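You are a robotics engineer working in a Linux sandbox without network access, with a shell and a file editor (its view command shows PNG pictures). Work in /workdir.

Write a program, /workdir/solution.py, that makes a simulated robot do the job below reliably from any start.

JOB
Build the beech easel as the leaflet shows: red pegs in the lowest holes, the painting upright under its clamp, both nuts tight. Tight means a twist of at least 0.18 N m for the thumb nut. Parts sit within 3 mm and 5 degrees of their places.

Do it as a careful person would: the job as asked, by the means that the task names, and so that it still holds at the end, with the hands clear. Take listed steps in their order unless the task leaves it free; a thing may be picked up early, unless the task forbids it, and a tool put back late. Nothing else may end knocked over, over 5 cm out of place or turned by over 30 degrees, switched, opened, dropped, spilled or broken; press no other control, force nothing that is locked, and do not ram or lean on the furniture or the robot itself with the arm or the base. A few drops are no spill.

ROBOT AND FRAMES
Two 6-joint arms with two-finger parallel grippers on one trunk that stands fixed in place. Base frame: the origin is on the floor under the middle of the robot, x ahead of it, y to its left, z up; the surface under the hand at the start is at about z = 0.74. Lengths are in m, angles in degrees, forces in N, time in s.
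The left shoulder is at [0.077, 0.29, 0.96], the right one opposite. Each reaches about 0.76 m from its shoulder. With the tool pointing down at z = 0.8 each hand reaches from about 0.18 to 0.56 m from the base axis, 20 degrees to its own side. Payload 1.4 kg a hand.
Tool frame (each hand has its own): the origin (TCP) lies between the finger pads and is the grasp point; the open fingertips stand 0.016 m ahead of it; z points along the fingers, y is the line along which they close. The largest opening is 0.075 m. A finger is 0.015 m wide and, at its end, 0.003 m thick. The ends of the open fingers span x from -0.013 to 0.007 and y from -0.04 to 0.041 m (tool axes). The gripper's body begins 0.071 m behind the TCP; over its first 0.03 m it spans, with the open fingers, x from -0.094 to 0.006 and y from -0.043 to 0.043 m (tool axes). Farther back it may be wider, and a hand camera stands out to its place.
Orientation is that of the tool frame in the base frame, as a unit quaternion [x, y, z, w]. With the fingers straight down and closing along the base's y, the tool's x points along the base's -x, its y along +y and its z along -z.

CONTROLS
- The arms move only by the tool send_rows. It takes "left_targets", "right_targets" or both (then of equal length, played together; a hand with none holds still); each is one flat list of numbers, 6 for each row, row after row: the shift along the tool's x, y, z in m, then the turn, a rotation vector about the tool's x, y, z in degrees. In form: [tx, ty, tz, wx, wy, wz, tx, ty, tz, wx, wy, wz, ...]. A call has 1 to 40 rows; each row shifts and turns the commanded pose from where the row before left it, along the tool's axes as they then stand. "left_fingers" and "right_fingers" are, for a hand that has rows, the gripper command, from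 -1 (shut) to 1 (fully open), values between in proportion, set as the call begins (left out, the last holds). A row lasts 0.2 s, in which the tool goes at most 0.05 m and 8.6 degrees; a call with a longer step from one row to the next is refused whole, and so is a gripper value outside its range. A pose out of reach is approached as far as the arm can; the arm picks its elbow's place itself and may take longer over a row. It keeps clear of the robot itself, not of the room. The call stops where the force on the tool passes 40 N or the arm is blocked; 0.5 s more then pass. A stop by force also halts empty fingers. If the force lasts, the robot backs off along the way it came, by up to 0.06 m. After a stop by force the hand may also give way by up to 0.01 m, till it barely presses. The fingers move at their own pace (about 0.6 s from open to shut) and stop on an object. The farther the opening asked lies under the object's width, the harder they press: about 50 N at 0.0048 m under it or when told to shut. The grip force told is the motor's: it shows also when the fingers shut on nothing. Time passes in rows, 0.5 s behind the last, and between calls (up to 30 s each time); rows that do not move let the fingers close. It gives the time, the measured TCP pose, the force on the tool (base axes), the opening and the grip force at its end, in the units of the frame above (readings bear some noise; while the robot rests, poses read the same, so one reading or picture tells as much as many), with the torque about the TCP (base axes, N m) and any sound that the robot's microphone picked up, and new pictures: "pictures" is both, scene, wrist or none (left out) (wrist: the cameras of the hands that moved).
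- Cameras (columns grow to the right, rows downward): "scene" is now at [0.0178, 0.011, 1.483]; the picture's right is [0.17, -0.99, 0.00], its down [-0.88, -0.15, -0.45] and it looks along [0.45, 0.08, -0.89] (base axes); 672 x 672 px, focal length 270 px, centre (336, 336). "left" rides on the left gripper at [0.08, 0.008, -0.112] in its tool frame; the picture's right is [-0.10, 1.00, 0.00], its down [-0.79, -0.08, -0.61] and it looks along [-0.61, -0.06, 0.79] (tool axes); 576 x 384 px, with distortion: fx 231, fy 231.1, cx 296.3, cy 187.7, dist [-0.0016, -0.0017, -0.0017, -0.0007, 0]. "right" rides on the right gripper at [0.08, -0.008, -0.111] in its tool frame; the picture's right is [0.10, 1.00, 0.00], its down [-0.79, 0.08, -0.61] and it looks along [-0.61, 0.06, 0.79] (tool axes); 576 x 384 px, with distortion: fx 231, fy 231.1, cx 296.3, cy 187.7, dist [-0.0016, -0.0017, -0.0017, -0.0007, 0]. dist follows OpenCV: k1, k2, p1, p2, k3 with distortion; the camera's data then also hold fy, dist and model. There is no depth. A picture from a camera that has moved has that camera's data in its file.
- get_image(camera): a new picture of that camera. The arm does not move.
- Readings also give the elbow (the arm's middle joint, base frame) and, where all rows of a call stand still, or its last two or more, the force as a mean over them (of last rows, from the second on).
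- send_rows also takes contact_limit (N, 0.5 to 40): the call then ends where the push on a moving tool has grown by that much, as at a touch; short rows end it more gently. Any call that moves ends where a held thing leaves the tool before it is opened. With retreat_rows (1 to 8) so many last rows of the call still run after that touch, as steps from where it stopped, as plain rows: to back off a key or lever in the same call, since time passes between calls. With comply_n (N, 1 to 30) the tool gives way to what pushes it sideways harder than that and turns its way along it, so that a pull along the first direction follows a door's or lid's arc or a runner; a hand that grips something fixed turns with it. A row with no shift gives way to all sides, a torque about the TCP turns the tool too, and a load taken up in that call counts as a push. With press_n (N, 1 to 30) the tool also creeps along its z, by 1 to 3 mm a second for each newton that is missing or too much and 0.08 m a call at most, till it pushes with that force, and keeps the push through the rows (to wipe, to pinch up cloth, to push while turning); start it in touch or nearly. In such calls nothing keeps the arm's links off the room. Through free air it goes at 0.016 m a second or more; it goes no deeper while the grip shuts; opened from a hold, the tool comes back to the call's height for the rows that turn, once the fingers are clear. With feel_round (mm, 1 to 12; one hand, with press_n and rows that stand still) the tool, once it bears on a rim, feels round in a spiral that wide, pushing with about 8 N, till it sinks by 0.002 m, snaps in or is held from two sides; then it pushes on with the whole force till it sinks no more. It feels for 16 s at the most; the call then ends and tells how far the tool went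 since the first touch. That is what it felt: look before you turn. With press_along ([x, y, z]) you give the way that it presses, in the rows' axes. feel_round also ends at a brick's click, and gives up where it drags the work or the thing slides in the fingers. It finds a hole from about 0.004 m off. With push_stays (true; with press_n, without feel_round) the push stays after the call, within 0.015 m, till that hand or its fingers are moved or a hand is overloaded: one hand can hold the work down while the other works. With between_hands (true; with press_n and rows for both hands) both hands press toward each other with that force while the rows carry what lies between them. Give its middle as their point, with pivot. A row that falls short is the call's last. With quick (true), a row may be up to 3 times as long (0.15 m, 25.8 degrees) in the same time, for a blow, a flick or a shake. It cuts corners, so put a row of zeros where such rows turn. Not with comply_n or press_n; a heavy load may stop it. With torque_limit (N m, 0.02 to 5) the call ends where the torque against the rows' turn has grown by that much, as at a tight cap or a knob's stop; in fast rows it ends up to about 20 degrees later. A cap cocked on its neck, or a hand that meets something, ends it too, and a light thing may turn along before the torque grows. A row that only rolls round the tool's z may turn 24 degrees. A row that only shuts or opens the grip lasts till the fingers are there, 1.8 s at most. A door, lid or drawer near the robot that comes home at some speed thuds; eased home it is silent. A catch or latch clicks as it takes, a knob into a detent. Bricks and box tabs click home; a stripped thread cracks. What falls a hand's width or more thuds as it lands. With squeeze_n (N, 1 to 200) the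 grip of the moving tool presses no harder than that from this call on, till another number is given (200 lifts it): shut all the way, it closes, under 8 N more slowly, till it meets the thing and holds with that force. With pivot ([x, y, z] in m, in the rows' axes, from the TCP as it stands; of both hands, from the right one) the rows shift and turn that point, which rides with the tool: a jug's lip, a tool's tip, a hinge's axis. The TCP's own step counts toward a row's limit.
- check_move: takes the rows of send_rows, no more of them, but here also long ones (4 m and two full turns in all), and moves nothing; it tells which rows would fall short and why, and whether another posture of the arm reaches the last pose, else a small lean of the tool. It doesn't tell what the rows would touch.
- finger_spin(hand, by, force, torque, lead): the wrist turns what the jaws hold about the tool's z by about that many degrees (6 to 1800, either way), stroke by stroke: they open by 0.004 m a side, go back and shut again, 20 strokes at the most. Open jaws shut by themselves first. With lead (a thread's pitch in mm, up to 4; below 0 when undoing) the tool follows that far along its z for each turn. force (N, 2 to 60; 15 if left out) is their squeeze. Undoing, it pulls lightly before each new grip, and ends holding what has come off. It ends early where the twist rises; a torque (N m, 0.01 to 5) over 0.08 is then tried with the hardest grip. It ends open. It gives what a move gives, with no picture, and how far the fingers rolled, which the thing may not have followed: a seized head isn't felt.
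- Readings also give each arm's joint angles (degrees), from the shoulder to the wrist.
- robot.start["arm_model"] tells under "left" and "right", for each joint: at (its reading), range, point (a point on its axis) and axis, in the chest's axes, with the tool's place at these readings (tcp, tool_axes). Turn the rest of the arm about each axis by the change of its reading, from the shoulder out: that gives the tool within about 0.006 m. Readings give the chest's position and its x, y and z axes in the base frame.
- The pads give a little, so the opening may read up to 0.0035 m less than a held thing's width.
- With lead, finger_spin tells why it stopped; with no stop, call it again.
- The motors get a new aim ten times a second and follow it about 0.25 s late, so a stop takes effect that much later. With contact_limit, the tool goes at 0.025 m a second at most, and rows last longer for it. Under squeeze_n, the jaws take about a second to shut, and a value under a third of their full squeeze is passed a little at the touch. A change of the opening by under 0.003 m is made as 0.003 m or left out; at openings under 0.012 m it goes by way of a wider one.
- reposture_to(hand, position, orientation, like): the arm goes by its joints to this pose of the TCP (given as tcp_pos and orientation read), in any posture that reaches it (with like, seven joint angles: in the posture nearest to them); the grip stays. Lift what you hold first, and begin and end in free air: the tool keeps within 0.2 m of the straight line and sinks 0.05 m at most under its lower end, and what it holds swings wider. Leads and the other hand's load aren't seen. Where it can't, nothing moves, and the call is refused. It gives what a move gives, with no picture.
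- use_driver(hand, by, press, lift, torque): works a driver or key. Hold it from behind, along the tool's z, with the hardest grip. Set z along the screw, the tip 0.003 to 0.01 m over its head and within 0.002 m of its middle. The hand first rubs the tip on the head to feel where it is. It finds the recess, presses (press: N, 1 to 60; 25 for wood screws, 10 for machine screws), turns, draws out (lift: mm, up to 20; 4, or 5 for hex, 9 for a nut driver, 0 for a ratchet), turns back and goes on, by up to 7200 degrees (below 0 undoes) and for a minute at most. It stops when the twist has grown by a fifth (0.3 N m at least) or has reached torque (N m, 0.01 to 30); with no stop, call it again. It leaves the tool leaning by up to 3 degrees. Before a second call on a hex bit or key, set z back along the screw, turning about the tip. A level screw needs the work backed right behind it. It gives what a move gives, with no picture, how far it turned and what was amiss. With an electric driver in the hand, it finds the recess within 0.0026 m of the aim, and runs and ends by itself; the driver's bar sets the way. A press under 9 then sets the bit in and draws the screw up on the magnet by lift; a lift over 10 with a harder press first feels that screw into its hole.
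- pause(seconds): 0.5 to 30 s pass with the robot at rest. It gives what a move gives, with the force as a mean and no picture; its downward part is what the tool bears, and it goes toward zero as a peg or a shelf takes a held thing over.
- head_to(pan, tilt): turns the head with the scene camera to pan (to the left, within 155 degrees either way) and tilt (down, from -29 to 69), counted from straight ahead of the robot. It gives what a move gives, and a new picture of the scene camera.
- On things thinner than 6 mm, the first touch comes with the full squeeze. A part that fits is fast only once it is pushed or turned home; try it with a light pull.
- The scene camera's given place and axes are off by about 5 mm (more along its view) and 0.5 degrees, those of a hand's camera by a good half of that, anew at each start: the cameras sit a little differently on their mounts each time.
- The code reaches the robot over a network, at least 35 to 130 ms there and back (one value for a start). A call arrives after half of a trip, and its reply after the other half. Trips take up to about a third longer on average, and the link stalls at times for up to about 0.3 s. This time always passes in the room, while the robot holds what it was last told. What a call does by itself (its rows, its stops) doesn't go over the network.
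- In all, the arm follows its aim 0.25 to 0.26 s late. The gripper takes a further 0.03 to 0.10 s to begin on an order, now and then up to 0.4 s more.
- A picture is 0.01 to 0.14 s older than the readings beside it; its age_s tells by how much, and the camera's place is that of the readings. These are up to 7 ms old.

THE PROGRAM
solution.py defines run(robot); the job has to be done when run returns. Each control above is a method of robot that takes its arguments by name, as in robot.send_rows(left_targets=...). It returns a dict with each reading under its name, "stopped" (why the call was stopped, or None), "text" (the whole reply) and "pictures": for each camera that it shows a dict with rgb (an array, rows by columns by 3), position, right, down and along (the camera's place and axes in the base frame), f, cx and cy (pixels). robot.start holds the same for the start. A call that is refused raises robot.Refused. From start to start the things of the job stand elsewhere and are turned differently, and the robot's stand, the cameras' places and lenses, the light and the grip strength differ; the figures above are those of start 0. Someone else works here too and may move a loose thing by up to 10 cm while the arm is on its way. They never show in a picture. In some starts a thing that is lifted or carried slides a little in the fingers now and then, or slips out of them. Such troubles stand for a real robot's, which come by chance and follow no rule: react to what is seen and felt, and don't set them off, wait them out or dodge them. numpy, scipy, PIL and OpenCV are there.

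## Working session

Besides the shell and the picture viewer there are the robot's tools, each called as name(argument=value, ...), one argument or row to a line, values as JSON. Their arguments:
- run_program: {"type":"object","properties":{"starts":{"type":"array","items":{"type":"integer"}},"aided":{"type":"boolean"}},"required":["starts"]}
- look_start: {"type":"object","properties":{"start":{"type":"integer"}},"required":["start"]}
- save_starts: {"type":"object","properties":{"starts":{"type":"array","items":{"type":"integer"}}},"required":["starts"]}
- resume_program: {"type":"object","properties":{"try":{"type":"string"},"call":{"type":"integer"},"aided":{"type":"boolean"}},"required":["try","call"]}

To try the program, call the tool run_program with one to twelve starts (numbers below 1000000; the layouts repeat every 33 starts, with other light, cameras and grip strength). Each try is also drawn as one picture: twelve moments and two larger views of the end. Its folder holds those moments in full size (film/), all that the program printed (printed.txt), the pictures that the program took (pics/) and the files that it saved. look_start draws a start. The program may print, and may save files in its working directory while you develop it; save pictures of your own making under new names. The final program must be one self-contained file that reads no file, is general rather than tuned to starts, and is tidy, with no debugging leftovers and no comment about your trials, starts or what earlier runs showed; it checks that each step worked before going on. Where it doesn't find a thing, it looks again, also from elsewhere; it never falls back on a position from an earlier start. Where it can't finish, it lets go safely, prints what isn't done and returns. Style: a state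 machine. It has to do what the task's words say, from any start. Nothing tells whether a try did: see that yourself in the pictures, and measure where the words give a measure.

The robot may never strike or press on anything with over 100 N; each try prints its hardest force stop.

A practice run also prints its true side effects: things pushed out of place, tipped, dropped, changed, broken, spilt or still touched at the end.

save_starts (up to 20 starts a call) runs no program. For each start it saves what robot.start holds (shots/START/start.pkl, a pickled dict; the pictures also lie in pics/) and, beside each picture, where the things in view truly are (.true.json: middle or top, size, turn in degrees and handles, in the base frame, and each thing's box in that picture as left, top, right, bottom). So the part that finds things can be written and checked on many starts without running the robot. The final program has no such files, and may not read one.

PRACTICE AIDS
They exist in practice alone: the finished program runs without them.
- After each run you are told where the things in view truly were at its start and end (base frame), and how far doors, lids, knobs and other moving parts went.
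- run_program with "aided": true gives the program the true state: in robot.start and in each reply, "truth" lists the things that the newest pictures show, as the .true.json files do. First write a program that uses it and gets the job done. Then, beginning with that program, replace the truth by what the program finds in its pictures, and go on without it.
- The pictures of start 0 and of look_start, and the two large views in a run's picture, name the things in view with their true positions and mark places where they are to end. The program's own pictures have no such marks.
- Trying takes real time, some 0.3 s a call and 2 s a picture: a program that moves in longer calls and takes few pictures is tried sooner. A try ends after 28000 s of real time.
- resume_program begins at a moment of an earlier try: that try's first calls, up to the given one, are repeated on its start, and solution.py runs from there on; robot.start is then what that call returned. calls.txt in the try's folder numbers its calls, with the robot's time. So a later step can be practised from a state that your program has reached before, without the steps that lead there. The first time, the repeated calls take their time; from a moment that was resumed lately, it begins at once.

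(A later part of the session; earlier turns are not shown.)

```bash
cd /workdir/dev; cat builder.py
```

```text
# ---------------------------------------------------------------- the job, as a state machine

class Builder:
    """Each state is a method that does one step and gives the next state."""
    MOST_STEPS, MOST_TROUBLES, POKES = 900, 16, 4

    def __init__(self, robot):
        self.world = World(robot.start)
        self.arms, self.planner, self.finder = Arms(robot, self.world), Planner(self.world), Finder(self.world)
        self.start, self.move, self.state, self.troubles = robot.start, None, self.survey, 0
        self.route, self.engaged, self.repeats, self.replans, self.flaws = [], False, 0, 0, []
        self.pokes_left = {}

    def run(self):
        for count in itertools.count():
            if count == self.MOST_STEPS:
                self.state = self.give_up
            self.step()
            if self.state is None:
                return

    def step(self):
        try:
            self.state = self.state()
        except Exception as trouble:
            print(f'Trouble: {trouble}.')
            self.troubles += 1
            self.state = self.recover if self.troubles < self.MOST_TROUBLES else self.give_up

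    # -------- helpers

    def look(self, reply, camera):
        """Learns from the picture in a reply, and notes the loose parts that are not where they were."""
        picture = Picture(reply['pictures'][camera])
        support = self.world.look(picture, camera)
        doubtful = [part for part, share in support.items() if self.world.free(part) and share < 0.4]
        if doubtful:
            self.finder.check(picture, camera, doubtful)
        return picture

    def watch(self, reply):
        """Learns from the working hand's picture in a reply, and from one of the hand that looks on."""
        other = OTHER[self.move.hand]
        self.look(reply, self.move.hand)
        if self.move.watched:
            self.look(self.arms.robot.get_image(camera=other), other)

    def scan(self, reply, camera):
        """Looks, and tries to find the lost parts in the same picture."""
        picture = self.look(reply, camera)
        if camera == 'scene':
            self.finder.check(picture, camera, [part for part in self.planner.loose() if not part.shy], strict=True)
        while self.finder.lost() and self.finder.find(picture, camera):
            self.world.look(picture, camera)
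        return picture

    def overview(self):
        for hand in HANDS:
            self.park(hand)
        reply = self.arms.call('head_to', pan=0, tilt=58)
        self.world.aim_head(Picture(reply['pictures']['scene']))
        return self.scan(reply, 'scene')

    def space(self, hand, opening=None):
        world, held = self.world, self.world.held(hand)
        load = carried(held.local(), part_balls(held.kind)) if held else None
        other, its = whole_arm(OTHER[hand], world.tools[OTHER[hand]].angles()), world.held(OTHER[hand])
        obstacles = self.planner.obstacles().add_part(its.kind, its.pose()) if its else self.planner.obstacles()
        return Space(hand, opening or world.opening[hand], obstacles, load, other)

    def park(self, hand):
        if np.abs(self.world.tools[hand].angles() - parked(hand)).max() > 8:
            self.arms.travel(hand, self.space(hand), parked(hand))

    def back_off(self, hand):
        """Takes a hand that is close to something a little way toward more room, backward if that will do."""
        space, tool = self.space(hand), self.world.tools[hand]
        ways = unit(np.array([-tool.pose()[:3, 2] * back + aside for back in (1, 0) for aside in (UP, X, -X, Y, -Y)]) + 1e-6)
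        poses = at(np.vstack([-tool.pose()[:3, 2], ways])[:, None] * np.array([[0.01], [0.02], [0.03]])) @ tool.pose()
        q = ik(hand, poses)
        good = np.nonzero((joint_margin(q - tool.offset()) > 0.7).all(1))[0]
        if len(good) and space.clearance(tool.angles()[None])[0] < 0.012:
            room = np.minimum(space.clearance(q[good].reshape(-1, 6)), 0.025).reshape(-1, 3).sum(1) + 0.01 * (good == 0)
            self.arms.glide(hand, poses[good[room.argmax()], -1], stride=0.01)

    def reach(self, hand, pose, stand_off, opening=None):
        """Travels to the first of some steps back from a pose that is free and within reach."""
        space, tool = self.space(hand, opening), self.world.tools[hand]
        q = ik(hand, np.array([back(pose) for back in stand_off] + [pose]))
        good = joint_margin(q - tool.offset()) > 2
        good[good] = space.clearance(q[good]) > 0.012
        return self.arms.travel(hand, space, q[good.argmax() if good.any() else -1], opening=opening, pictures='wrist')

    # -------- states

    def survey(self):
        for hand in HANDS:
            self.world.fit(Picture(self.start['pictures'][hand]), hand, [self.world.tools[hand]]).accept()
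            self.arms.rebase(hand)
        self.start = None
        self.finder.map_table(self.overview())
        return self.search if self.finder.lost() else self.settle_site

    def settle_site(self):
        if self.finder.lost() or not self.planner.choose_site():
            raise Trouble('there is no place within reach to build the easel')
        return self.choose

    def search(self):
        """Looks for the lost parts from the head, then from the hands, nearest to where they were last first."""
        if self.planner.site is not None:
            self.overview()
        views = [(hand, q) for hand in HANDS for q in lookouts(hand)]
        while self.finder.lost() and views:
            last = self.finder.lost()[0].nominal[:3, 3] * [1, 1, 0]
            hand, q = views.pop(int(np.argmin([norm(fk(*view)[:3, 3] - last) for view in views])))
            self.park(OTHER[hand])
            if self.space(hand).clearance(q[None])[0] > 0.02:
                self.scan(self.arms.travel(hand, self.space(hand), q, pictures='wrist'), hand)
        if self.finder.lost():
            for part in self.finder.lost():
                part.upset = True
            raise Trouble(f'the {self.finder.lost()[0].kind.name} is not to be seen')
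        if self.planner.site is None:
            self.finder.map_table(self.overview())
            return self.settle_site
        return self.choose

    def choose(self):
        if any(self.pokes_left.values()):
            return self.tend
        kind = next((kind for kind in KINDS.values() if self.planner.open_seats(kind)), None)
        if kind is None:
            return self.finish
        if self.finder.lost():
            return self.search
        self.move = self.planner.next_move(kind)
        if self.move is None:
            raise Trouble(f'no way to take the {kind.name}')
        self.park(OTHER[self.move.hand])
        return self.approach

    def approach(self):
        """Brings the open hand over the part; plans anew if the part is not as expected."""
        move, hand, part = self.move, self.move.hand, self.move.part
        planned = self.grip_pose()
        reply = self.reach(hand, planned @ shift(z=-move.grasp.overlap - 0.012),
                           [lambda T: shift(z=0.04) @ T @ shift(z=-0.01), lambda T: shift(z=0.02) @ T], self.opening(0))
        for close in (False, True):
            if close:
                reply = self.arms.glide(hand, self.grip_pose() @ shift(z=-move.grasp.overlap - 0.012), pictures='wrist')
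            picture = self.look(reply, hand)
            if part.upset and part.kind.round:
                self.finder.review(picture, hand, part)
            elif part.found:
                self.finder.check(picture, hand, [part], strict=not close and self.replans < 2)
            if self.finder.lost():
                self.scan(reply, hand)
            distance, angle = gap(self.grip_pose(), planned)
            if not part.found or distance > 0.03 or angle > 8:
                self.replans += 1
                if self.replans % 5 == 0:
                    raise Trouble(f'the {part.kind.name} is not where it seems to be')
                return self.choose
        if self.finder.lost() and self.replans < 2:
            self.replans += 1
            return self.search
        move.origin, self.replans = part.pose() @ move.swing, 0
        return self.rake if move.raked else self.take

    def opening(self, which):
        """The opening for taking (0) or leaving (1) the part."""
        return float(min(self.move.grasp.width + self.move.slack[which], FULL_OPENING))

    def grip_pose(self):
        return self.move.part.pose() @ self.move.swing @ self.move.grasp.poses

    def empty(self):
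        return self.world.opening[self.move.hand] < self.move.grasp.width - 0.005

    def close_on(self, slack):
        """Puts the fingers round the part and shuts them; tells whether they got there."""
        move, hand, part = self.move, self.move.hand, self.move.part
        tool, grip = self.world.tools[hand], self.grip_pose()
        before = grip @ shift(z=-move.grasp.overlap - 0.005)
        if slack < 0.02:
            self.arms.settle(hand, before, within(grip, (4, slack / MM / 10, 4), 3), tries=3)
        self.arms.glide(hand, before, grip @ shift(z=-0.003), stride=0.008)
        self.arms.settle(hand, grip, within(grip, (1.5, 1.5, 1.0), 1.5))
        error = twist(grip, tool.pose()) * [1, 0, 1, 0, 1, 0]
        if norm(error[:3]) > 0.006:
            self.arms.glide(hand, tool.pose() @ shift(z=-0.015), learn=False)
            self.arms.learned[hand][:] = 0
            return False
        self.arms.grip(hand, 0.0, squeeze_n=part.kind.squeeze)
        if self.empty():
            part.lose()
        if self.empty() or self.world.opening[hand] > move.grasp.width + 0.002:
            raise Trouble(f'the {part.kind.name} is not rightly between the fingers')
        doubt = spread((1.2, part.kind.give, 1.2), (2.2 * part.kind.give, 2.0, 1.5 * part.kind.give))
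        part.fix(tool, inv(move.grasp.poses @ twisted(error)), doubt, np.zeros(3))
        part.seat = None
        return True

    def take(self):
        move, hand, part = self.move, self.move.hand, self.move.part
        if not self.close_on(move.slack[0]):
            move.misses += 1
            part.stir(part.play())
            if move.misses > 1:
                raise Trouble(f'the fingers do not get round the {part.kind.name}')
            return self.approach
        self.look(self.arms.glide(hand, shift(z=Planner.LIFT) @ self.world.tools[hand].pose(), pictures='wrist'), hand)
        return self.lay if move.seat is None or part is self.world.sill else self.offer

    def rake(self):
        """Lays the shut fingers over the part and draws it along the table."""
        move, hand, part = self.move, self.move.hand, self.move.part
        over, pull = self.grip_pose(), at(move.target[:3, 3] - move.origin[:3, 3])
        self.arms.glide(hand, shift(z=0.004) @ over, stride=0.008)
        self.arms.settle(hand, over, within(SAME, 2, 3), tries=2)
        low = shift(z=-0.006) @ over
        way = ik(hand, np.vstack([line(over, low, 0.002), line(low, pull @ low, 0.004)]))
        press = self.arms.beyond(hand, way[0], -2.5 * UP)
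        self.arms.follow(hand, way + press * np.minimum(np.arange(len(way)) / 4, 1)[:, None], learn=False)
        self.arms.glide(hand, shift(z=0.03) @ pull @ over)
        part.lay(move.target, on_table(10, 10))
        part.found, part.moves = False, part.moves + 1
        return self.search

    def target(self, move=None):
        move = move or self.move
        return move.target if move.seat is None else self.planner.easel() @ move.target

    def holding_at(self, pose):
        """The tool's pose that puts the held part at a pose."""
        return pose @ inv(self.move.part.local())

    def lay(self):
        move, hand, part = self.move, self.move.hand, self.move.part
        self.look(self.reach(hand, self.holding_at(shift(z=0.02) @ self.target()), [lambda T: shift(z=0.015) @ T]), hand)
        self.arms.glide(hand, *[self.holding_at(shift(z=z) @ self.target()) for z in (0.01, -0.002)], stride=0.006, learn=False)
        T = part.pose()
        level = at(T[:3, 3] * [1, 1, 0]) @ rz(heading((T @ inv(self.target()))[:3, 0])) @ at(self.target()[:3, 3] * [-1, -1, 0]) @ self.target()
        if move.seat is None:
            part.lay(level, on_table(1.5, 1.5))
            part.moves += 1
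        else:
            part.lay(level @ inv(move.target), on_table(1.5, 1.5))
            part.seat = move.seat
        return self.release

    def socket(self):
        """The easel's frame, shifted as the parts that are to take the held one, or its next corner, stand."""
        move, easel, kind = self.move, self.planner.easel(), self.move.part.kind
        points = apply(kind.seats[move.seat], kind.mouths - kind.way_in * kind.entry * (len(self.route) > 0))
        if self.route and self.route[0].alone:
            points = points[points[:, 0] * self.route[0].corner[0] > 0]
        takers, shifts = [part for part in self.world.parts if part.kind.name == kind.taker], []
        for point in points if takers else ():
            taker = min(takers, key=lambda part: abs(part.nominal[0, 3] - point[0]))
            shifts.append(apply(taker.pose() @ inv(taker.nominal), point) - apply(easel, point))
        return at(np.mean(shifts, 0)) @ easel if shifts else easel

    def stance(self, easel, corner, step):
        """The tool's pose for a step of a route."""
        return self.holding_at(easel @ displacement(self.move.part.kind.seats[self.move.seat], corner, step) @ self.move.target)

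    def point(self, corner):
        """Where a corner of the held part is."""
        move = self.move
        return apply(move.part.pose() @ inv(move.target) @ move.part.kind.seats[move.seat], corner * MM)

    def offset(self, easel, corner):
        """How far a corner of the held part is from its place (mm)."""
        return apply(inv(easel @ self.move.part.kind.seats[self.move.seat]), self.point(corner)) / MM - corner

    def height(self, corner=None):
        """How far the held part, or a corner of it, still has to go in (mm)."""
        kind = self.move.part.kind
        return np.max(-self.offset(self.socket(), kind.mouths / MM if corner is None else corner) @ kind.way_in)

    def astray(self):
        """How far the held part is beside its way in (mm)."""
        kind = self.move.part.kind
        return norm(self.offset(self.socket(), kind.mouth / MM) * (1 - np.abs(kind.way_in)))

    def reach_step(self, easel, corner, step):
        hand, way, wall = self.move.hand, np.abs(self.move.part.kind.way_in), np.abs(step.wall)
        tolerance = within(easel, 0.35 + 0.5 * way, 2) if step.fine else within(easel, 0.9 - 0.3 * way + 0.5 * wall, (2, 2, 0.7))
        pose, now, above = self.stance(easel, corner, step), self.world.tools[hand].pose(), (self.offset(easel, corner) - step.offset)[2] * MM
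        if step.dip:
            self.arms.dip(hand, self.point(corner), above)
        elif step.press:
            way = ik(hand, np.vstack([line(now, shift(z=-above) @ now, 0.0015), line(shift(z=-above) @ now, pose, 0.0015)]))
< truncated lines 297-434 >
... self.release

    def arc(self, turn, height, stride):
        """Joint angles that take the hand round the stud by up to so much, as far as there is room."""
        move, hand, easel = self.move, self.move.hand, self.socket()
        tool, angles = self.world.tools[hand], steps(0, turn, stride)
        lag = heading((inv(easel) @ tool.pose())[:3, 1]) - heading((move.target @ move.grasp.poses)[:3, 1])
        move.target = move.target @ rz(lag)
        heights = shift(z=(height + PITCH * np.minimum(angles, 0) / 360) * MM)
        q = ik(hand, easel @ heights @ move.target @ rz(angles) @ move.grasp.poses)
        other = whole_arm(OTHER[hand], self.world.tools[OTHER[hand]].angles())
        good = joint_margin(q - tool.offset()) > 4
        if good.any():
            good[good] = Space(hand, 0.04, self.planner.obstacles([move.part]), other=other).clearance(q[good]) > -0.002
        count = int(np.argmin(np.r_[True, good[1:], False]))
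        move.target = move.target @ rz(angles[count - 1])
        return q[:count], abs(angles[count - 1])

    def nearly_down(self):
        return min(self.height(), THREAD - PITCH * self.move.turned / 360) < 0.75

    def screw(self):
        """One stroke. Near the thread's end it goes in short steps and presses, so that the easel does not turn along."""
        move, hand, late = self.move, self.move.hand, self.nearly_down()
        self.arms.grip(hand, 0.0, squeeze_n=60 if late else 12)
        if self.empty():
            raise Trouble('the nut is not on its stud')
        way, angle = self.arc(-200, self.height(), 4 if late else 7.5)
        way, move.turned, move.strokes = np.vstack([way[:1], way[:1], way]), move.turned + angle, move.strokes + 1
        aims = np.array(self.arms.lead(hand, way)[0])
        push = np.array([self.arms.beyond(hand, q, -UP * min(k + 1, 3) / 3) for k, q in enumerate(way)])
        for rows in np.array_split(np.arange(len(way)), len(way) // 3 if late else 1):
            reply = self.arms.send(hand, aims[rows] + push[rows] * (14 + 4 * move.loaded if late else 3))
            twist_felt = reply[hand + '_wrist_torque'][2]
            move.loaded = move.loaded + 1 if twist_felt > 0.18 else 0
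            self.tell(reply, late)
            if twist_felt > TIGHT or move.loaded > 3:
                return self.tight
        if move.turned > 3600 or move.strokes > 45:
            raise Trouble('the nut does not run down')
        return self.regrip

    def tell(self, reply, late):
        pass

    def regrip(self):
        """Lets go of the nut and turns the hand back for the next stroke."""
        move, hand, part = self.move, self.move.hand, self.move.part
        tool, height = self.world.tools[hand], float(np.clip(self.height(), 0, 6))
        self.arms.relax(hand)
        part.fix(self.world.sill, shift(z=height * MM) @ move.target, spread((1.5, 1.5, 0.8), (0.5, 0.5, 0)))
        part.seat = move.seat
        self.world.jolt(NIL)
        self.arms.grip(hand, move.grasp.width + 0.013)
        self.watch(self.arms.follow(hand, self.arc(200, height, 7.5)[0], pictures='wrist'))
        seated = self.socket() @ shift(z=float(np.clip(self.height(), 0, 6)) * MM) @ move.target
        self.arms.settle(hand, seated @ move.grasp.poses, within(seated, 1.2, 1.5), tries=2)
        part.fix(tool, inv(tool.pose()) @ seated, spread((1, 0.3, 0.7), (0.5, 0.5, 0)))
        part.seat = None
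        return self.screw

    def tight(self):
        move, part = self.move, self.move.part
        move.tight, move.loaded = self.height() < 1.5 and move.turned > 1400, 0
        self.world.swivel(self.point(NIL), 6)
        if not move.tight:
            return self.let_go if move.turned > 1400 else self.regrip
        part.fix(self.world.sill, move.target, part.kind.play)
        part.seat = move.seat
        return self.release

    def withdraw(self):
        hand, kind, easel = self.move.hand, self.move.part.kind, self.socket()
        rise = kind.entry + (0.022 if kind.name == 'peg' else 0.01) - self.height() * MM
        self.arms.glide(hand, at(-easel[:3, :3] @ kind.way_in * rise) @ self.world.tools[hand].pose(), stride=0.004, learn=False)
        if len(self.move.tried) >= min(len(routes_of(kind.name, self.move.seat)) + 5, 9):
            raise Trouble(f'the {kind.name} does not go in')
        return self.offer

    def release(self):
        move, hand = self.move, self.move.hand
        tool = self.world.tools[hand]
        self.arms.relax(hand)
        self.arms.grip(hand, self.opening(1))
        reply = self.arms.glide(hand, tool.pose() @ shift(z=-move.grasp.overlap - 0.008), stride=0.01, pictures='wrist')
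        if move.tipped:
            move.part.lose()
            return self.search
        self.look(reply, hand)
        return self.choose if move.seat is None or move.part is self.world.sill else self.check

    def sighting(self):
        """The share of the part that its hand's last picture, or else one of the hand that looks on, shows in place."""
        move = self.move
        shares = [self.world.support.get(move.part)]
        if move.watched:
            self.look(self.arms.robot.get_image(camera=OTHER[move.hand]), OTHER[move.hand])
            shares.append(self.world.support.get(move.part))
        return max((share for share in shares if share is not None), default=0.3)

    def check(self):
        """Goes on if the part that was let go sits in its place."""
        move, part, kind = self.move, self.move.part, self.move.part.kind
        seen = self.sighting() > 0.22
        if not seen and kind.entry > 0.05:
            part.fix(self.world.sill, move.target, 2 * kind.play, apply(move.target, kind.mouth))
        in_place = self.height() < 2.2 and self.astray() < (2.6 if kind.name == 'painting' else 5)
        if not (seen and move.tight if kind.name == 'nut' else in_place and (seen or move.retakes)):
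            move.retakes += 1
            if move.retakes <= 3:
                return self.retake
            self.flaws.append(f'{kind.name} (does not sit right)')
            if self.height() > 5:
                return self.give_up
        part.fix(self.world.sill, move.target, kind.play, apply(move.target, kind.mouth))
        part.sure = True
        poked = {'clamp': 'painting', 'head rail': 'peg', 'nut': 'peg'}.get(kind.name)
        self.pokes_left.update({other: self.POKES for other in self.world.parts if other.kind.name == poked})
        return self.choose

    def retake(self):
        """Takes hold again of a part that is in its seat but not in its place."""
        move, kind = self.move, self.move.part.kind
        move.swing = SAME
        if not self.close_on(move.slack[1]):
            return self.release
        self.watch(self.arms.robot.get_image(camera=move.hand))
        self.route, self.repeats = [], 0
        out = self.height() > routes_of(kind.name, move.seat)[0][-1].below or self.astray() > 5
        if kind.name == 'nut' and (self.entered() or not out):
            return self.regrip
        if out:
            return self.withdraw
        return self.slide if kind.entry > 0.05 or move.retakes == 1 and kind.name != 'painting' else self.withdraw

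    def recheck(self):
        """Looks whether a part that has left the fingers at its seat has stayed there."""
        move, part = self.move, self.move.part
        part.fix(self.world.sill, move.target, spread(1.5, 1.5), apply(move.target, part.kind.mouth))
        part.found, part.seat = True, move.seat
        self.look(self.arms.robot.get_image(camera=move.hand), move.hand)
        if self.sighting() > 0.5:
            return self.check
        part.lose()
        self.move = None
        return self.search

    def poking(self, back):
        """The tool's pose with the fingertips so far (mm) before the place of the poked part's front."""
        return self.socket() @ shift(y=-back * MM) @ self.move.target @ self.move.grasp.poses

    def forward(self):
        """How far the poked part's front stands before its place (mm)."""
        return max(-self.offset(self.socket(), self.move.part.kind.front)[1], 0)

    def tend(self):
        """Work on the easel makes the pegs creep out and the painting lean. This brings the shut fingers before one."""
        part = next(part for part, left in self.pokes_left.items() if left)
        self.pokes_left[part] -= 1
        self.move, self.route = self.planner.poke(part), []
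        if self.move is None:
            return self.choose
        hand = self.move.hand
        self.park(OTHER[hand])
        part.stir(spread((0, 4, 0), 0))
        self.arms.grip(hand, 0.0)
        self.look(self.reach(hand, self.poking(25), [lambda T: T @ shift(z=-0.02)]), hand)
        self.arms.rebase(hand)
        return self.brace if part.kind.name == 'peg' and self.pokes_left[part] < self.POKES - 1 else self.poke

    def brace(self):
        """Presses the sill down with the free hand, as the easel slides more easily than a peg that is far out."""
        move, hand, other = self.move, self.move.hand, OTHER[self.move.hand]
        busy = np.vstack([whole_arm(hand, q) for q in (self.world.tools[hand].angles(), ik(hand, self.poking(0)))])
        press = self.planner.brace(other, move.target[0, 3], busy[np.isfinite(busy).all(1)])
        if press is not None:
            self.arms.grip(other, 0.0)
            self.look(self.reach(other, self.planner.easel() @ shift(z=0.03) @ press, []), other)
            self.look(self.arms.glide(other, self.planner.easel() @ shift(z=0.01) @ press, stride=0.005, pictures='wrist'), other)
            pose, move.braced = self.planner.easel() @ press, True
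            self.arms.glide(other, pose, stride=0.003, learn=False)
            self.arms.lean(other, pose, apply(pose, FINGER_Z[0] * MM * UP), -10 * UP)
            self.world.jolt(NIL)
        return self.poke

    def unbrace(self):
        other = OTHER[self.move.hand]
        if self.move.braced:
            self.move.braced = False
            self.arms.relax(other)
            self.arms.glide(other, shift(z=0.03) @ self.world.tools[other].pose(), stride=0.008, learn=False)

    def poke(self):
        """Pushes a part home; how far the fingertips got tells whether it is."""
        move, hand, part = self.move, self.move.hand, self.move.part
        tool, tip, peg = self.world.tools[hand], FINGER_Z[0] * MM * UP, part.kind.name == 'peg'
        self.look(self.arms.glide(hand, self.poking(max(self.forward() + 5, 14)), stride=0.004, swing=1.5, pictures='wrist'), hand)
        before, easel = self.poking(self.forward() + 5), self.socket()
        self.arms.settle(hand, before, within(easel, (1, 1.5, 0.7), 2), apply(before, tip), tries=4 if peg else 1)
        self.note_poke()
        self.arms.glide(hand, self.poking(0), stride=0.0015, learn=False)
        push = easel[:3, :3] @ [0, 1, 0.2 * peg] * (6.0 if move.braced else 2.2 if peg else 1.2)
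        reply = self.arms.lean(hand, self.poking(0), apply(tool.pose(), tip), push, pictures='wrist')
        part.fix(self.world.sill, move.target, part.kind.play + spread((0, 3, 0), 0))
        self.world.jolt(NIL)
        self.look(reply, hand)
        short = (apply(self.poking(0), tip) - apply(tool.pose(), tip)) @ easel[:3, 1] / MM
        self.note_poke()
        part.fix(self.world.sill, shift(y=-np.clip(short, 0, 18) * MM) @ move.target, part.kind.play + spread((0, 1, 0), 0))
        self.arms.relax(hand)
        self.look(self.arms.glide(hand, self.poking(25), stride=0.004, pictures='wrist'), hand)
        if -3.5 < short < (0.7 if peg and not move.braced else 2.4) and (self.forward() < 3 or not peg):
            part.fix(self.world.sill, move.target, part.kind.play)
            del self.pokes_left[part]
        self.unbrace()
        return self.choose

    def note_poke(self):
        pass

    def entered(self):
        """Whether the held part is so far into its seat that it would stay there."""
        move = self.move
        if not move.tried or not self.world.sill.found:
            return False
        deep = self.height() < move.part.kind.entry / MM - 4
        return deep and (self.astray() < 5 or move.retakes > 0) or move.turned > 360 and self.astray() < 8

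    def recover(self):
        """Frees the hand after trouble: a part that is still held is laid on the table."""
        move = self.move
        if move is None:
            return self.search
        hand, part = move.hand, move.part
        with contextlib.suppress(Trouble):
            self.unbrace()
            self.park(OTHER[hand])
        move.watched = False
        self.arms.rebase(hand)
        if self.world.held(hand) and not self.empty():
            return self.let_go if self.entered() else self.put_down
        if self.world.held(hand):
            part.lose()
        elif part.seat is None and part.found:
            self.planner.failed.append((hand, self.grip_pose()))
        self.arms.grip(hand, self.opening(0))
        self.move = None
        self.back_off(hand)
        if part.found or not move.tried or gap(self.world.tools[hand].pose(), self.target(move) @ move.grasp.poses)[0] > 0.07:
            return self.search
        self.move = move
        return self.recheck

    def put_down(self):
        move, hand = self.move, self.move.hand
        if move.tried:
            back, move.tried = -self.planner.easel()[:3, :3] @ move.part.kind.way_in, []
            self.look(self.arms.glide(hand, at(0.015 * back) @ self.world.tools[hand].pose(), stride=0.004, pictures='wrist'), hand)
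        if move.seat is None:
            move.shunned.append(move.target)
        place = self.planner.put_down(move)
        if place is None:
            raise Trouble(f'there is no place to put the {move.part.kind.name} down')
        move.target, move.seat, move.slack, move.tipped = place, None, (move.slack[0], Planner.SLACKS[1]), False
        return self.lay

    def finish(self):
        self.overview()
        return self.report

    def give_up(self):
        """Sets down what is held as well as can be, and takes the hands away."""
        with contextlib.suppress(Trouble):
            state = self.recover() if any(map(self.world.held, HANDS)) else None
            while state in (self.put_down, self.lay, self.let_go, self.release):
                state = state()
        for hand in HANDS:
            with contextlib.suppress(Trouble):
                if self.world.held(hand):
                    self.world.held(hand).lose()
                    self.arms.grip(hand, FULL_OPENING)
                self.park(hand)
        return self.report

    def report(self):
        undone = [part.kind.name for part in self.world.parts if part.seat is None] + self.flaws
        undone += [f'{part.kind.name} (may not be pushed home)' for part in self.pokes_left]
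        print(f'Not done: {", ".join(undone)}.' if undone else 'Done: the easel is built.')


def run(robot):
    Builder(robot).run()
```

```bash
cd /workdir/dev; sed -n 290,436p builder.py
```

```text
        hand, way, wall = self.move.hand, np.abs(self.move.part.kind.way_in), np.abs(step.wall)
        tolerance = within(easel, 0.35 + 0.5 * way, 2) if step.fine else within(easel, 0.9 - 0.3 * way + 0.5 * wall, (2, 2, 0.7))
        pose, now, above = self.stance(easel, corner, step), self.world.tools[hand].pose(), (self.offset(easel, corner) - step.offset)[2] * MM
        if step.dip:
            self.arms.dip(hand, self.point(corner), above)
        elif step.press:
            way = ik(hand, np.vstack([line(now, shift(z=-above) @ now, 0.0015), line(shift(z=-above) @ now, pose, 0.0015)]))
            self.arms.wipe(hand, way, self.point(corner), step.press, easel[:3, :3] @ step.wall,
                           lambda: easel[:3, :3] @ (self.offset(easel, corner) - step.offset) * MM)
        else:
            self.arms.settle(hand, pose, tolerance, self.point(corner), step.tries)
        self.note(easel, corner, step)

    def note(self, easel, corner, step):
        pass

    def offer(self):
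        """Chooses a route that the arm can follow and brings the part to its beginning."""
        move, hand, kind = self.move, self.move.hand, self.move.part.kind
        tool, easel, routes, costs = self.world.tools[hand], self.planner.easel(), routes_of(kind.name, move.seat), []
        space = Space(hand, self.world.opening[hand], self.planner.obstacles())
        for k, route in enumerate(routes):
            poses = np.array([self.stance(easel, stage.corner, step) for stage in route for step in stage.steps])
            cost = reach_cost(hand, poses, tool.offset())
            if np.isfinite(cost):
                cost += room_cost(space.clearance(ik(hand, poses)).min() + 0.003)
            lever = norm(self.point(route[0].corner) - tool.pose()[:3, 3])
            costs.append(min(cost, 50) + 3 * move.tried.count(k) + lever / 0.004 + 0.1 * k)
        move.tried.append(int(np.argmin(costs)))
        self.route, self.engaged, self.repeats = list(routes[move.tried[-1]]), False, 0
        droop = 0.4 * norm(move.part.middle() - tool.pose()[:3, 3])
        back = [at(-easel[:3, :3] @ kind.way_in * distance) for distance in (0.025 + droop, 0.025, 0.012, 0.004)]
        if len(move.tried) > 1:
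            return self.look_on if len(move.tried) % 2 else self.align
        if kind.name == 'painting':
            back = [at(easel[:3, :3] @ [0, -0.022, 0.02])] + back
        first = self.stance(easel, self.route[0].corner, self.route[0].steps[0])
        self.look(self.reach(hand, first, [lambda T, step=step: step @ T for step in back]), hand)
        return self.look_on

    def look_on(self):
        """Brings the free hand's camera to where it sees the joint from a second side."""
        move, hand, other, kind = self.move, self.move.hand, OTHER[self.move.hand], self.move.part.kind
        easel, seated = self.planner.easel(), self.holding_at(self.target())
        poses = [self.stance(easel, stage.corner, step) for route in routes_of(kind.name, move.seat)[:4]
                 for stage in route for step in stage.steps]
        poses += [self.world.tools[hand].pose(), seated, seated @ shift(z=-0.04), at(-easel[:3, :3] @ kind.way_in * kind.entry / 2) @ seated]
        if kind.name == 'nut':
            poses += list(about(self.target()[:3, 3], rz(np.arange(-200, 60, 20))) @ seated)
        busy = np.vstack([whole_arm(hand, q) for q in ik(hand, np.array(poses)) if np.isfinite(q).all()])
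        busy = busy[np.unique(np.round(busy / 0.02), axis=0, return_index=True)[1]]
        backs = (0.003, 0.012, 0.02) if kind.name == 'peg' else (0.003,)
        points = np.vstack([apply(easel @ kind.seats[move.seat], kind.mouths - kind.way_in * (kind.entry + back)) for back in backs]
                           + [self.point(kind.mouths / MM + 3 * kind.way_in)])
        goal = self.planner.vantage(other, points, busy, easel[:3, 0] * (kind.name == 'painting'))
        if goal is not None:
            self.look(self.arms.travel(other, self.space(other), goal, pictures='wrist'), other)
            move.watched = True
        return self.align

    def align(self):
        hand, kind, stage = self.move.hand, self.move.part.kind, self.route[0]
        if not self.world.sill.found:
            raise Trouble('the sill is not where it was laid')
        self.arms.rebase(hand)
        easel = self.socket()
        above = at(-easel[:3, :3] @ kind.way_in * (0 if self.engaged else 0.004)) @ self.stance(easel, stage.corner, stage.steps[0])
        self.watch(self.arms.glide(hand, above, stride=0.004, swing=1.5, pictures='wrist'))
        return self.insert

    def insert(self):
        hand, stage, start = self.move.hand, self.route[0], self.socket()
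        easel, learned = start, self.arms.learned[hand].copy()
        for step in stage.steps:
            self.reach_step(easel, stage.corner, step)
            if step.fine:
                self.watch(self.arms.robot.get_image(camera=hand))
                start = easel = self.socket()
                self.reach_step(easel, stage.corner, step)
            beyond = np.clip(self.offset(easel, stage.corner) * step.wall - 0.5, -1.5, 8)
            easel = easel @ at(beyond * step.wall * MM)
        self.arms.learned[hand] = learned
        self.world.jolt(easel[:3, 3] - start[:3, 3])
        self.watch(self.arms.grip(hand, 0.0, squeeze_n=self.move.part.kind.squeeze, pictures='wrist'))
        self.note(self.socket(), stage.corner, None)
        if self.height(stage.corner if stage.alone else None) < stage.below and (stage is not self.route[-1] or self.astray() < 6):
            self.route, self.engaged, self.repeats = self.route[1:], True, 0
            return self.align if self.route else self.screw if self.move.part.kind.name == 'nut' else self.slide
        self.repeats += 1
        return self.align if self.engaged and self.repeats < 3 else self.withdraw

    def slide(self):
        """Takes a part down the uprights a short stretch at a time, and eases it back where it binds."""
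        hand, kind, before = self.move.hand, self.move.part.kind, self.height()
        if before < 22:
            return self.seat
        easel, mouth = self.socket(), kind.mouth / MM
        stretch = 12 if kind.entry / MM - before < 45 or before < 45 or self.repeats else 22
        here, goal = [Step(-kind.way_in * height) for height in (before + 3 * (self.repeats > 0), before - stretch)]
        self.reach_step(easel, mouth, here)
        reply = self.arms.glide(hand, self.stance(easel, mouth, goal), stride=0.004, learn=False, pictures='wrist')
        self.world.jolt(NIL)
        self.watch(reply)
        self.note(self.socket(), mouth, None)
        self.repeats = 0 if self.height() < before - 0.5 * stretch else self.repeats + 1
        return self.slide if self.repeats < 6 else self.let_go

    def seat(self):
        """Takes the entered part the rest of the way."""
        move, hand, part = self.move, self.move.hand, self.move.part
        mouth = part.kind.mouth / MM
        for push in (1.0, 2.5, 4.0):
            easel = self.socket()
            reply = self.arms.lean(hand, self.stance(easel, mouth, HOME.get(part.kind.name, Step(NIL))), self.point(mouth),
                                   easel[:3, :3] @ part.kind.way_in * push, pictures='wrist')
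            self.world.jolt(NIL)
            self.watch(reply)
            self.note(self.socket(), mouth, None)
            if self.height() < 1.8:
                part.fix(self.world.sill, move.target, part.kind.play, apply(move.target, part.kind.mouth))
                part.seat = move.seat
                return self.drag if part.kind.name == 'dipper rail' else self.release
        return self.let_go

    def drag(self):
        """Takes the base by its rail back to its site, if the fitting of its parts has pushed it off."""
        hand, sill = self.move.hand, self.world.sill
        tool = self.world.tools[hand]
        self.arms.relax(hand)
        for _ in range(2):
            home, held = self.planner.way_home(hand), inv(tool.pose()) @ sill.pose()
            if home is not None:
                reply = self.arms.glide(hand, home, stride=0.004, swing=1.5, learn=False, pictures='wrist')
                T = tool.pose() @ held
                sill.fix(None, shift(*T[:2, 3], TABLE_Z) @ rz(heading(T[:3, 0])), on_table(3, 2))
                self.watch(reply)
        return self.release

    def let_go(self):
        """Leaves a part that has entered but is not home to find its own way."""
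        move, part, sill = self.move, self.move.part, self.world.sill
        sinks = np.abs(part.kind.way_in) * min(self.height(), 6)
        part.fix(sill, inv(sill.pose()) @ part.pose(), spread(1.5 + sinks, 1.5))
        part.seat = move.seat
        return self.release

    def arc(self, turn, height, stride):
```

```bash
cd /workdir/dev; cat fake.py; cat /tmp/t10.py; cat mk.py
```

```text
"""A kinematic stand-in for the robot: only for catching Python errors in new states."""
from view import *
class Fake:
    class Refused(Exception): pass
    def __init__(s,b,r):
        s.b=b; s.n=0; L=RUN(r); s.pic={l[1]:unpack(l[3]) for l in L['looks'][:40]}; s.last=dict([l[3] for l in L['log'] if 'left_wrist_force' in l[3]][-1]); s.last['truth']=None
        for p in s.pic.values(): p['rgb']=p['rgb']*0+128
        s.q={h:b.world.tools[h].readings.copy() for h in HANDS}; s.open=dict(b.world.opening)
    def __getattr__(s,name):
        def f(**kw):
            s.n+=1; r=dict(s.last,stopped=None,text='',pictures=s.pic)
            for h in HANDS:
                if h+'_targets' in kw: s.q[h]=s.b.arms.aim[h]-Arms.SAG
                if h+'_fingers' in kw:
                    m=s.b.move; s.open[h]=max((kw[h+'_fingers']+1)*0.0375,m.grasp.width if m and m.hand==h else 0)
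                T=fk(h,s.q[h]); r[h+'_tcp_pos']=T[:3,3]; r[h+'_orientation']=Rotation.from_matrix(T[:3,:3]).as_quat(); r[h+'_joint angles']=np.insert(s.q[h],2,0); r[h+'_opening']=s.open[h]
            return r
        return f
def drive(b,r,steps):
    b.arms.robot=Fake(b,r); b.__class__=Dev; globals()['KEEP']=False
    import view; Dev.look.__globals__['KEEP']=False
    b.finder.check=lambda *a,**k:None
    for _ in range(steps):
        print('#%d'%b.arms.robot.n,b.state.__name__); b.step()
        if b.state is None: break
import sys; sys.path.insert(0,'/workdir/dev')
from fake import *
import time
def up(b):
    for p in b.world.parts: p.shy=False; p.sure=p.seat is not None and p is not b.world.sill
    if b.move: b.move.braced=False; b.move.strokes=0
    return b
for r in sys.argv[1:]:
    M=RUN(r)['marks']
    b=up(thaw(M[[k for k in M if k[1]=='tend'][-1]])); w=b.world
    print(r,w.sill.pose()[:2,3],heading(w.sill.pose()[:3,0]))
    for p in w.parts:
        if p.kind.name in('peg','painting'):
            m=b.planner.poke(p); b.move=m; o=OTHER[m.hand]; t=time.time()
            busy=np.vstack([whole_arm(m.hand,ik(m.hand,b.poking(k))) for k in (25,0)])
            P=b.planner.brace(o,m.target[0,3],busy) if p.kind.name=='peg' else None
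            print('  ',p.kind.name,p.seat,m.hand,'%.1f'%m.cost,(m.target@m.grasp.poses)[:3,2].round(1),'brace',None if P is None else ((apply(P,0.016*UP)*1000).round(),P[:3,2].round(1),P[:3,0].round(1),ik(o,w.sill.pose()@P).round()),'%.1fs'%(time.time()-t))
"""mk.py EXP [run call state]: builds solution.py from the modules, the harness and an experiment file."""
import sys,pickle,base64
MODS='head kin shapes parts eye belief space world finder grasps routes planner arms builder'.split()
import os
src=''.join(open(f'/workdir/dev/{m}.py').read() for m in MODS if os.path.exists(f'/workdir/dev/{m}.py'))
if sys.argv[1]!='final':
    src+=open('/workdir/dev/dbg.py').read()+open('/workdir/dev/harness.py').read()+open(f'/workdir/dev/{sys.argv[1]}.py').read()
    if len(sys.argv)>2:
        from view import RUN; marks=RUN(sys.argv[2])['marks']
        keys=[k for k in marks if k[0]==int(sys.argv[3]) and (len(sys.argv)<5 or k[1]==sys.argv[4])]
        print(keys[0]); src+='\nRESUME=(%d,%r)\n'%(keys[0][0],base64.b64encode(marks[keys[0]]))
open('/workdir/solution.py','w').write(src)
```

```bash
cd /workdir/dev; cat harness.py; cat e1.py e12.py; cat t_hist.py
```

```text
import pickle,copyreg,os,time,zlib,traceback,base64,io
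np.set_printoptions(precision=2,suppress=True,linewidth=200)
def _kind(n): return KINDS[n]
class _P(pickle.Pickler):
    def persistent_id(s,o):
        if isinstance(o,Kind): return ('k',o.name)
        if isinstance(o,Proxy): return ('r',)
        if isinstance(o,dict) and 'pictures' in o: return ('n',None)
        if isinstance(o,type) and globals().get(o.__name__) is o: return ('c',o.__name__)
        if type(o).__name__=='method': return ('m',o.__name__)
    def reducer_override(s,o):
        t=type(o)
        if globals().get(t.__name__) is t and not isinstance(o,type) and t.__module__==Kind.__module__ and hasattr(o,'__dict__'):
            return object.__new__,(t,),o.__dict__
        return NotImplemented
class _U(pickle.Unpickler):
    robot=None
    def persistent_load(s,p):
        return KINDS[p[1]] if p[0]=='k' else s.robot if p[0]=='r' else globals().get(p[1],Dev) if p[0]=='c' else p[1]
def freeze(b):
    f=io.BytesIO(); _P(f).dump(b); return zlib.compress(f.getvalue(),1)
def thaw(data,robot=None):
    u=_U(io.BytesIO(zlib.decompress(data))); u.robot=robot; b=u.load()
    if isinstance(getattr(b,'state',None),str): b.state=getattr(b,b.state,b.state)
    return b
def pack(p):
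    p=dict(p); p['rgb']=cv2.imencode('.png',np.ascontiguousarray(p['rgb'][:,:,:3]))[1]; return p
def unpack(p):
    p=dict(p); p['rgb']=cv2.imdecode(p['rgb'],1); return p
WALL={}
class Proxy:
    def __init__(s,robot,n=0): s.r,s.n,s.start,s.Refused,s.log,s.last,s.truth=robot,n,robot.start,robot.Refused,[],robot.start,robot.start.get('truth')
    def __getattr__(s,name):
        def f(**kw):
            s.n+=1; t0=time.time()
            try: r=getattr(s.r,name)(**kw); k='pic' if r.get('pictures') else 'call'; WALL[k]=WALL.get(k,0)+time.time()-t0
            except s.Refused as e:
                print('  REFUSED',name,e); raise
            if 'time_s' in r and 'left_wrist_force' in r: s.last=r
            if r.get('truth'): s.truth=r['truth']
            s.log.append((s.n,name,kw,{k:v for k,v in r.items() if k!='pictures'}))
            x=extra(r)
            if x: print('  #%d'%s.n,x)
            return r
        return f
def extra(r):
    return ' | '.join(l for l in r['text'].split('\n') if l and not l.startswith(('stops so far','time_s','left_','right_','left joints','right joints','chest','head pan','picture','truth','taken')))[:600]
def vec(t): return '%s mm %s deg'%((t[:3]*1000).round(1),np.degrees(t[3:]).round(1))
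def truth_errors(w,truth):
    out=[]
    for p in w.parts:
        c=[t for t in truth if NAME.get(t['name'])==p.kind.name]
        if p.found and c:
            t=min(c,key=lambda t:norm(p.middle()-t['centre'])); d=(p.middle()-t['centre'])*1000
            out.append((p,d,t))
    return out
def rel_err(w,p,truth):
    E={q:t for q,d,t in truth_errors(w,truth)}
    if p not in E or w.sill not in E: return None
    S=w.sill.pose(); d=(E[w.sill]['yaw']-heading(S[:3,0])+90)%180-90; d=np.sign(d)*max(abs(d)-0.5,0)
    true=(np.array(E[p]['centre'])-E[w.sill]['centre'])@(S@rz(d))[:3,:3]
    return ((p.middle()-w.sill.middle())@S[:3,:3]-true)*1000
class Dev(Builder):
    STOP=None; TROUBLES=99; MAXCALLS=900; MAXTIME=1200
    def run(self):
        import sys
        R=self.arms.robot; n0,t0=R.n,time.time(); steps=0; OUT[:]=[open('log.stream','wb')]; screen=sys.stdout; sys.stdout=open('out.txt','w')
        try:
            while self.state:
                m=self.move
                print('#%d %.0fs %s %s'%(R.n,R.last['time_s'],self.state.__name__,'' if m is None or self.state.__name__=='choose' else '%s %s seat %s'%(m.part.kind.name,m.hand,m.seat)))
                keep('marks',(R.n,self.state.__name__),freeze(self)); steps+=1
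                if self.STOP and self.STOP(): break
                if R.n-n0>self.MAXCALLS or time.time()-t0>self.MAXTIME or steps>self.MOST_STEPS: print('CAP'); break
                self.step()
                if self.troubles>self.TROUBLES: break
        except Exception: traceback.print_exc(file=__import__('sys').stdout)
        print('WALL %.0f cpu %.0f'%(time.time()-t0,time.process_time()),{k:int(v) for k,v in WALL.items()})
        try: self.verdict()
        except Exception: traceback.print_exc(file=__import__('sys').stdout)
        for l in R.log: keep('log',None,l)
        OUT[0].close(); sys.stdout.close(); sys.stdout=screen
        print(*[l[:300] for l in open('out.txt').read().split('\n') if l.startswith(('Trouble','VERDICT','WALL','CAP','Done','Not done','Traceback'))][-8:],sep='\n')
    def step(self):
        f=self.state
        def g():
            self.state=f
            try: return f()
            except Trouble: raise
            except Exception: traceback.print_exc(file=__import__('sys').stdout); raise
        self.state=g; super().step()
    def look(self,reply,camera,*a,**k):
        R=self.arms.robot
        if KEEP: keep('looks',None,(R.n,camera,freeze(self),pack(reply['pictures'][camera]),reply.get('truth')))
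        pic=super().look(reply,camera,*a,**k); m=self.move; s=LAST[0]
        e=''
        if m and reply.get('truth'):
            E={p:d for p,d,t in truth_errors(self.world,reply['truth'])}; w=self.world
            if m.part in E and w.sill in E and w.sill.seat is not None and m.part is not w.sill: e='err %s sill %s'%(rel_err(w,m.part,reply['truth']).round(1),E[w.sill].round(0))
        print('  %s#%d'%('look' if not m or camera==m.hand else 'eye2',R.n),' '.join('%s:%.2f'%(p.kind.name[:4],v) for p,v in s.items() if v<0.4 or m and p is m.part),e)
        return pic
    def tell(self,r,late):
        h=self.move.hand; t=r[h+'_wrist_torque'][2]
        if not late or t>0.12: print('   turn #%d h=%.1f turned %.0f late %d T %.2f F %s'%(self.arms.robot.n,self.height(),self.move.turned,late,t,r[h+'_wrist_force']))
    def note_poke(self):
        m=self.move; R=self.arms.robot; tip=FINGER_Z[0]*MM*UP; E=self.socket()
        print('   poke #%d tip'%R.n,((apply(self.world.tools[m.hand].pose(),tip)-apply(self.poking(0),tip))@E[:3,:3]/MM).round(1),'out %.1f'%self.forward(),'BRACED'*m.braced,'F',(E[:3,:3].T@R.last[m.hand+'_wrist_force']).round(0))
    def verdict(self):
        R=self.arms.robot; T=R.get_image(camera='scene').get('truth')
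        if not T: return
        S=[t for t in T if t['name']=='easel sill']
        if not S or self.world.sill.seat is None: return
        yaw=S[0]['yaw']; yaw+=180*(math.cos(math.radians(yaw-heading(self.world.sill.pose()[:3,0])))<0)
        E=at(np.array(S[0]['centre'])*[1,1,0]+UP*TABLE_Z)@rz(yaw); out=[]
        for t in T:
            k=KINDS.get(NAME.get(t['name']))
            if k is None or k.name=='sill': continue
            d=min((apply(inv(E),t['centre'])-apply(s,k.shape.middle) for s in k.seats),key=norm)*1000
            if norm(d)<40: out.append('%s %s%s'%(k.name[:4],','.join('%.0f'%v for v in d).replace('-0','0'),' t%d'%t['tilt'] if 1<t.get('tilt',0)<40 else ''))
        print('VERDICT',' | '.join(out))
    def note(self,easel,corner,step):
        m=self.move; R=self.arms.robot; t=np.degrees(Rotation.from_matrix((inv(easel)@m.part.pose()@inv(m.target))[:3,:3]).as_rotvec())
        f=lambda v:' '.join('%.1f'%x for x in v).replace('.0','')
        print('   #%d r%d'%(R.n,m.tried[-1]),(f(step.offset)+' / '+f(step.tilt)) if step else 'SEEN h=%.1f'%self.height(),' at',f(self.offset(easel,corner)),'/',f(t),' F',' '.join('%.0f'%x for x in easel[:3,:3].T@R.last[m.hand+'_wrist_force']))
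_settle=Arms.settle
def settle(self,hand,pose,tolerance,point=None,*a,**k):
    t=self.world.tools[hand]; p=pose[:3,3] if point is None else point; out=[]; f=self.follow
    def err(): return (tolerance@twist(SAME,inv(at(p))@pose@inv(t.pose())@at(p)))
    out.append(err()); n=self.robot.n
    def g(*a,**kk): r=f(*a,**kk); out.append(err()); return r
    self.follow=g
    try: r=_settle(self,hand,pose,tolerance,point,*a,**k)
    finally: del self.follow
    if point is None: print('  settle',' '.join('%.1f'%norm(e) for e in out),out[-1].round(1))
    return r
Arms.settle=settle
_wipe=Arms.wipe
def wipe(self,hand,way,point,press,along,arrived):
    t=self.world.tools[hand]; P=inv(t.pose())@at(point); out=[]
    def note():
        d=((t.pose()@P)[:3,3]-point)*1000; F=np.array(self.robot.last[hand+'_wrist_force']); out.append('%.1f,%.1f(%.0f,%.0f)'%(d@along,d[2],-F@along,F[2]))
    def arr(): note(); return arrived()
    _wipe(self,hand,way,point,press,along,arr); note(); print('      wipe',' '.join(out))
Arms.wipe=wipe
OUT=[]; KEEP=True
def keep(kind,key,value): pickle.dump((kind,key,value),OUT[0])
def load(r):
    d=f'/workdir/runs/{r}/'
    if os.path.exists(d+'log.pkl'): return pickle.load(open(d+'log.pkl','rb'))
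    out=dict(marks={},looks=[],log=[]); f=open(d+'log.stream','rb')
    while f.peek(1):
        kind,key,value=pickle.load(f)
        if key is None: out[kind].append(value)
        else: out[kind][key]=value
    return out
_wl=World.look
def wlook(self,picture,camera):
    s=_wl(self,picture,camera); LAST[:]=[s]; return s
World.look=wlook; LAST=[{}]
_find=Finder.find
def find(self,picture,camera):
    lost=self.lost(); r=_find(self,picture,camera)
    print('  find',camera,' '.join('%s%s'%(p.kind.name[:4],':%.2f%s'%(p.quality,'' if len(lost)>6 else '@%s up%s'%(p.middle()[:2],np.array(upward_axis(p.pose()),int))) if p.found else ':LOST') for p in lost))
    return r
Finder.find=find
RESUME=None
def launch(robot,cls):
    if RESUME:
        n,data=RESUME; b=thaw(base64.b64decode(data),Proxy(robot,n)); b.__class__=cls; b.state=getattr(b,b.state.__name__)
        b.troubles=0; b.__dict__.setdefault('route',[])
        if not hasattr(b,'finder'):
            b.finder=Finder(b.world); b.world.table=np.minimum(np.minimum(MAP[...,0]-0.245,0.7-MAP[...,0]),0.56-np.abs(MAP[...,1]))
        for k,v in getattr(cls,'NEW',{}).items(): b.__dict__.setdefault(k,v)
    else: b=cls(Proxy(robot))
    b.run()
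class E(Dev):
    TROUBLES=6; MAXTIME=6600; MAXCALLS=2400
def run(robot): launch(robot,E)
class E(Dev):
    TROUBLES=5; MAXTIME=5400; MAXCALLS=25
def run(robot): launch(robot,E)
import sys; sys.path.insert(0,'/workdir/dev')
from view import *; from view import _R
def rel(T,ref):
    S=[t for t in T if t['name']=='easel sill']
    if not S: return {}
    yaw=S[0]['yaw']; yaw+=180*(math.cos(math.radians(yaw-ref))<0)
    E=at(np.array(S[0]['centre'])*[1,1,0]+UP*TABLE_Z)@rz(yaw); out={}
    for t in T:
        k=KINDS.get(NAME.get(t['name']))
        if k is None or k.name=='sill': continue
        ds=[(apply(inv(E),t['centre'])-apply(s,k.shape.middle))*1000 for s in k.seats]; i=int(np.argmin(norm(np.array(ds))))
        if norm(ds[i])<30: out[k.name[:4]+str(i)]=(ds[i],t.get('tilt',0),t['yaw']-yaw)
    out['E']=(E[:3,3]*1000,0,yaw)
    return out
if __name__=='__main__':
  for r in sys.argv[2:]:
    R=RUN(r); marks=list(R['marks']); print('==',r); b=thaw(R['marks'][marks[-1]]); ref=heading(b.world.sill.pose()[:3,0]); print('site',b.planner.site[:2,3],heading(b.planner.site[:3,0]))
    state={}; L=[l for l in R['log'] if l[3].get('truth')]; i=0
    for n,name in marks:
        while i<len(L) and L[i][0]<=n: state.update(rel(L[i][3]['truth'],ref)); i+=1
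        if name in ('choose','report') and any(k.startswith(sys.argv[1].split(',')[0]) for k in state):
            print(n,' '.join('%s:%s%s'%(k,','.join('%.0f'%x for x in v[0]),' t%d'%v[1] if 1<v[1]<40 else ' y%d'%v[2] if k=='E' else '') for k,v in sorted(state.items()) if k.startswith(tuple(sys.argv[1].split(',')))))
    del _R[r]
from view import _R
```

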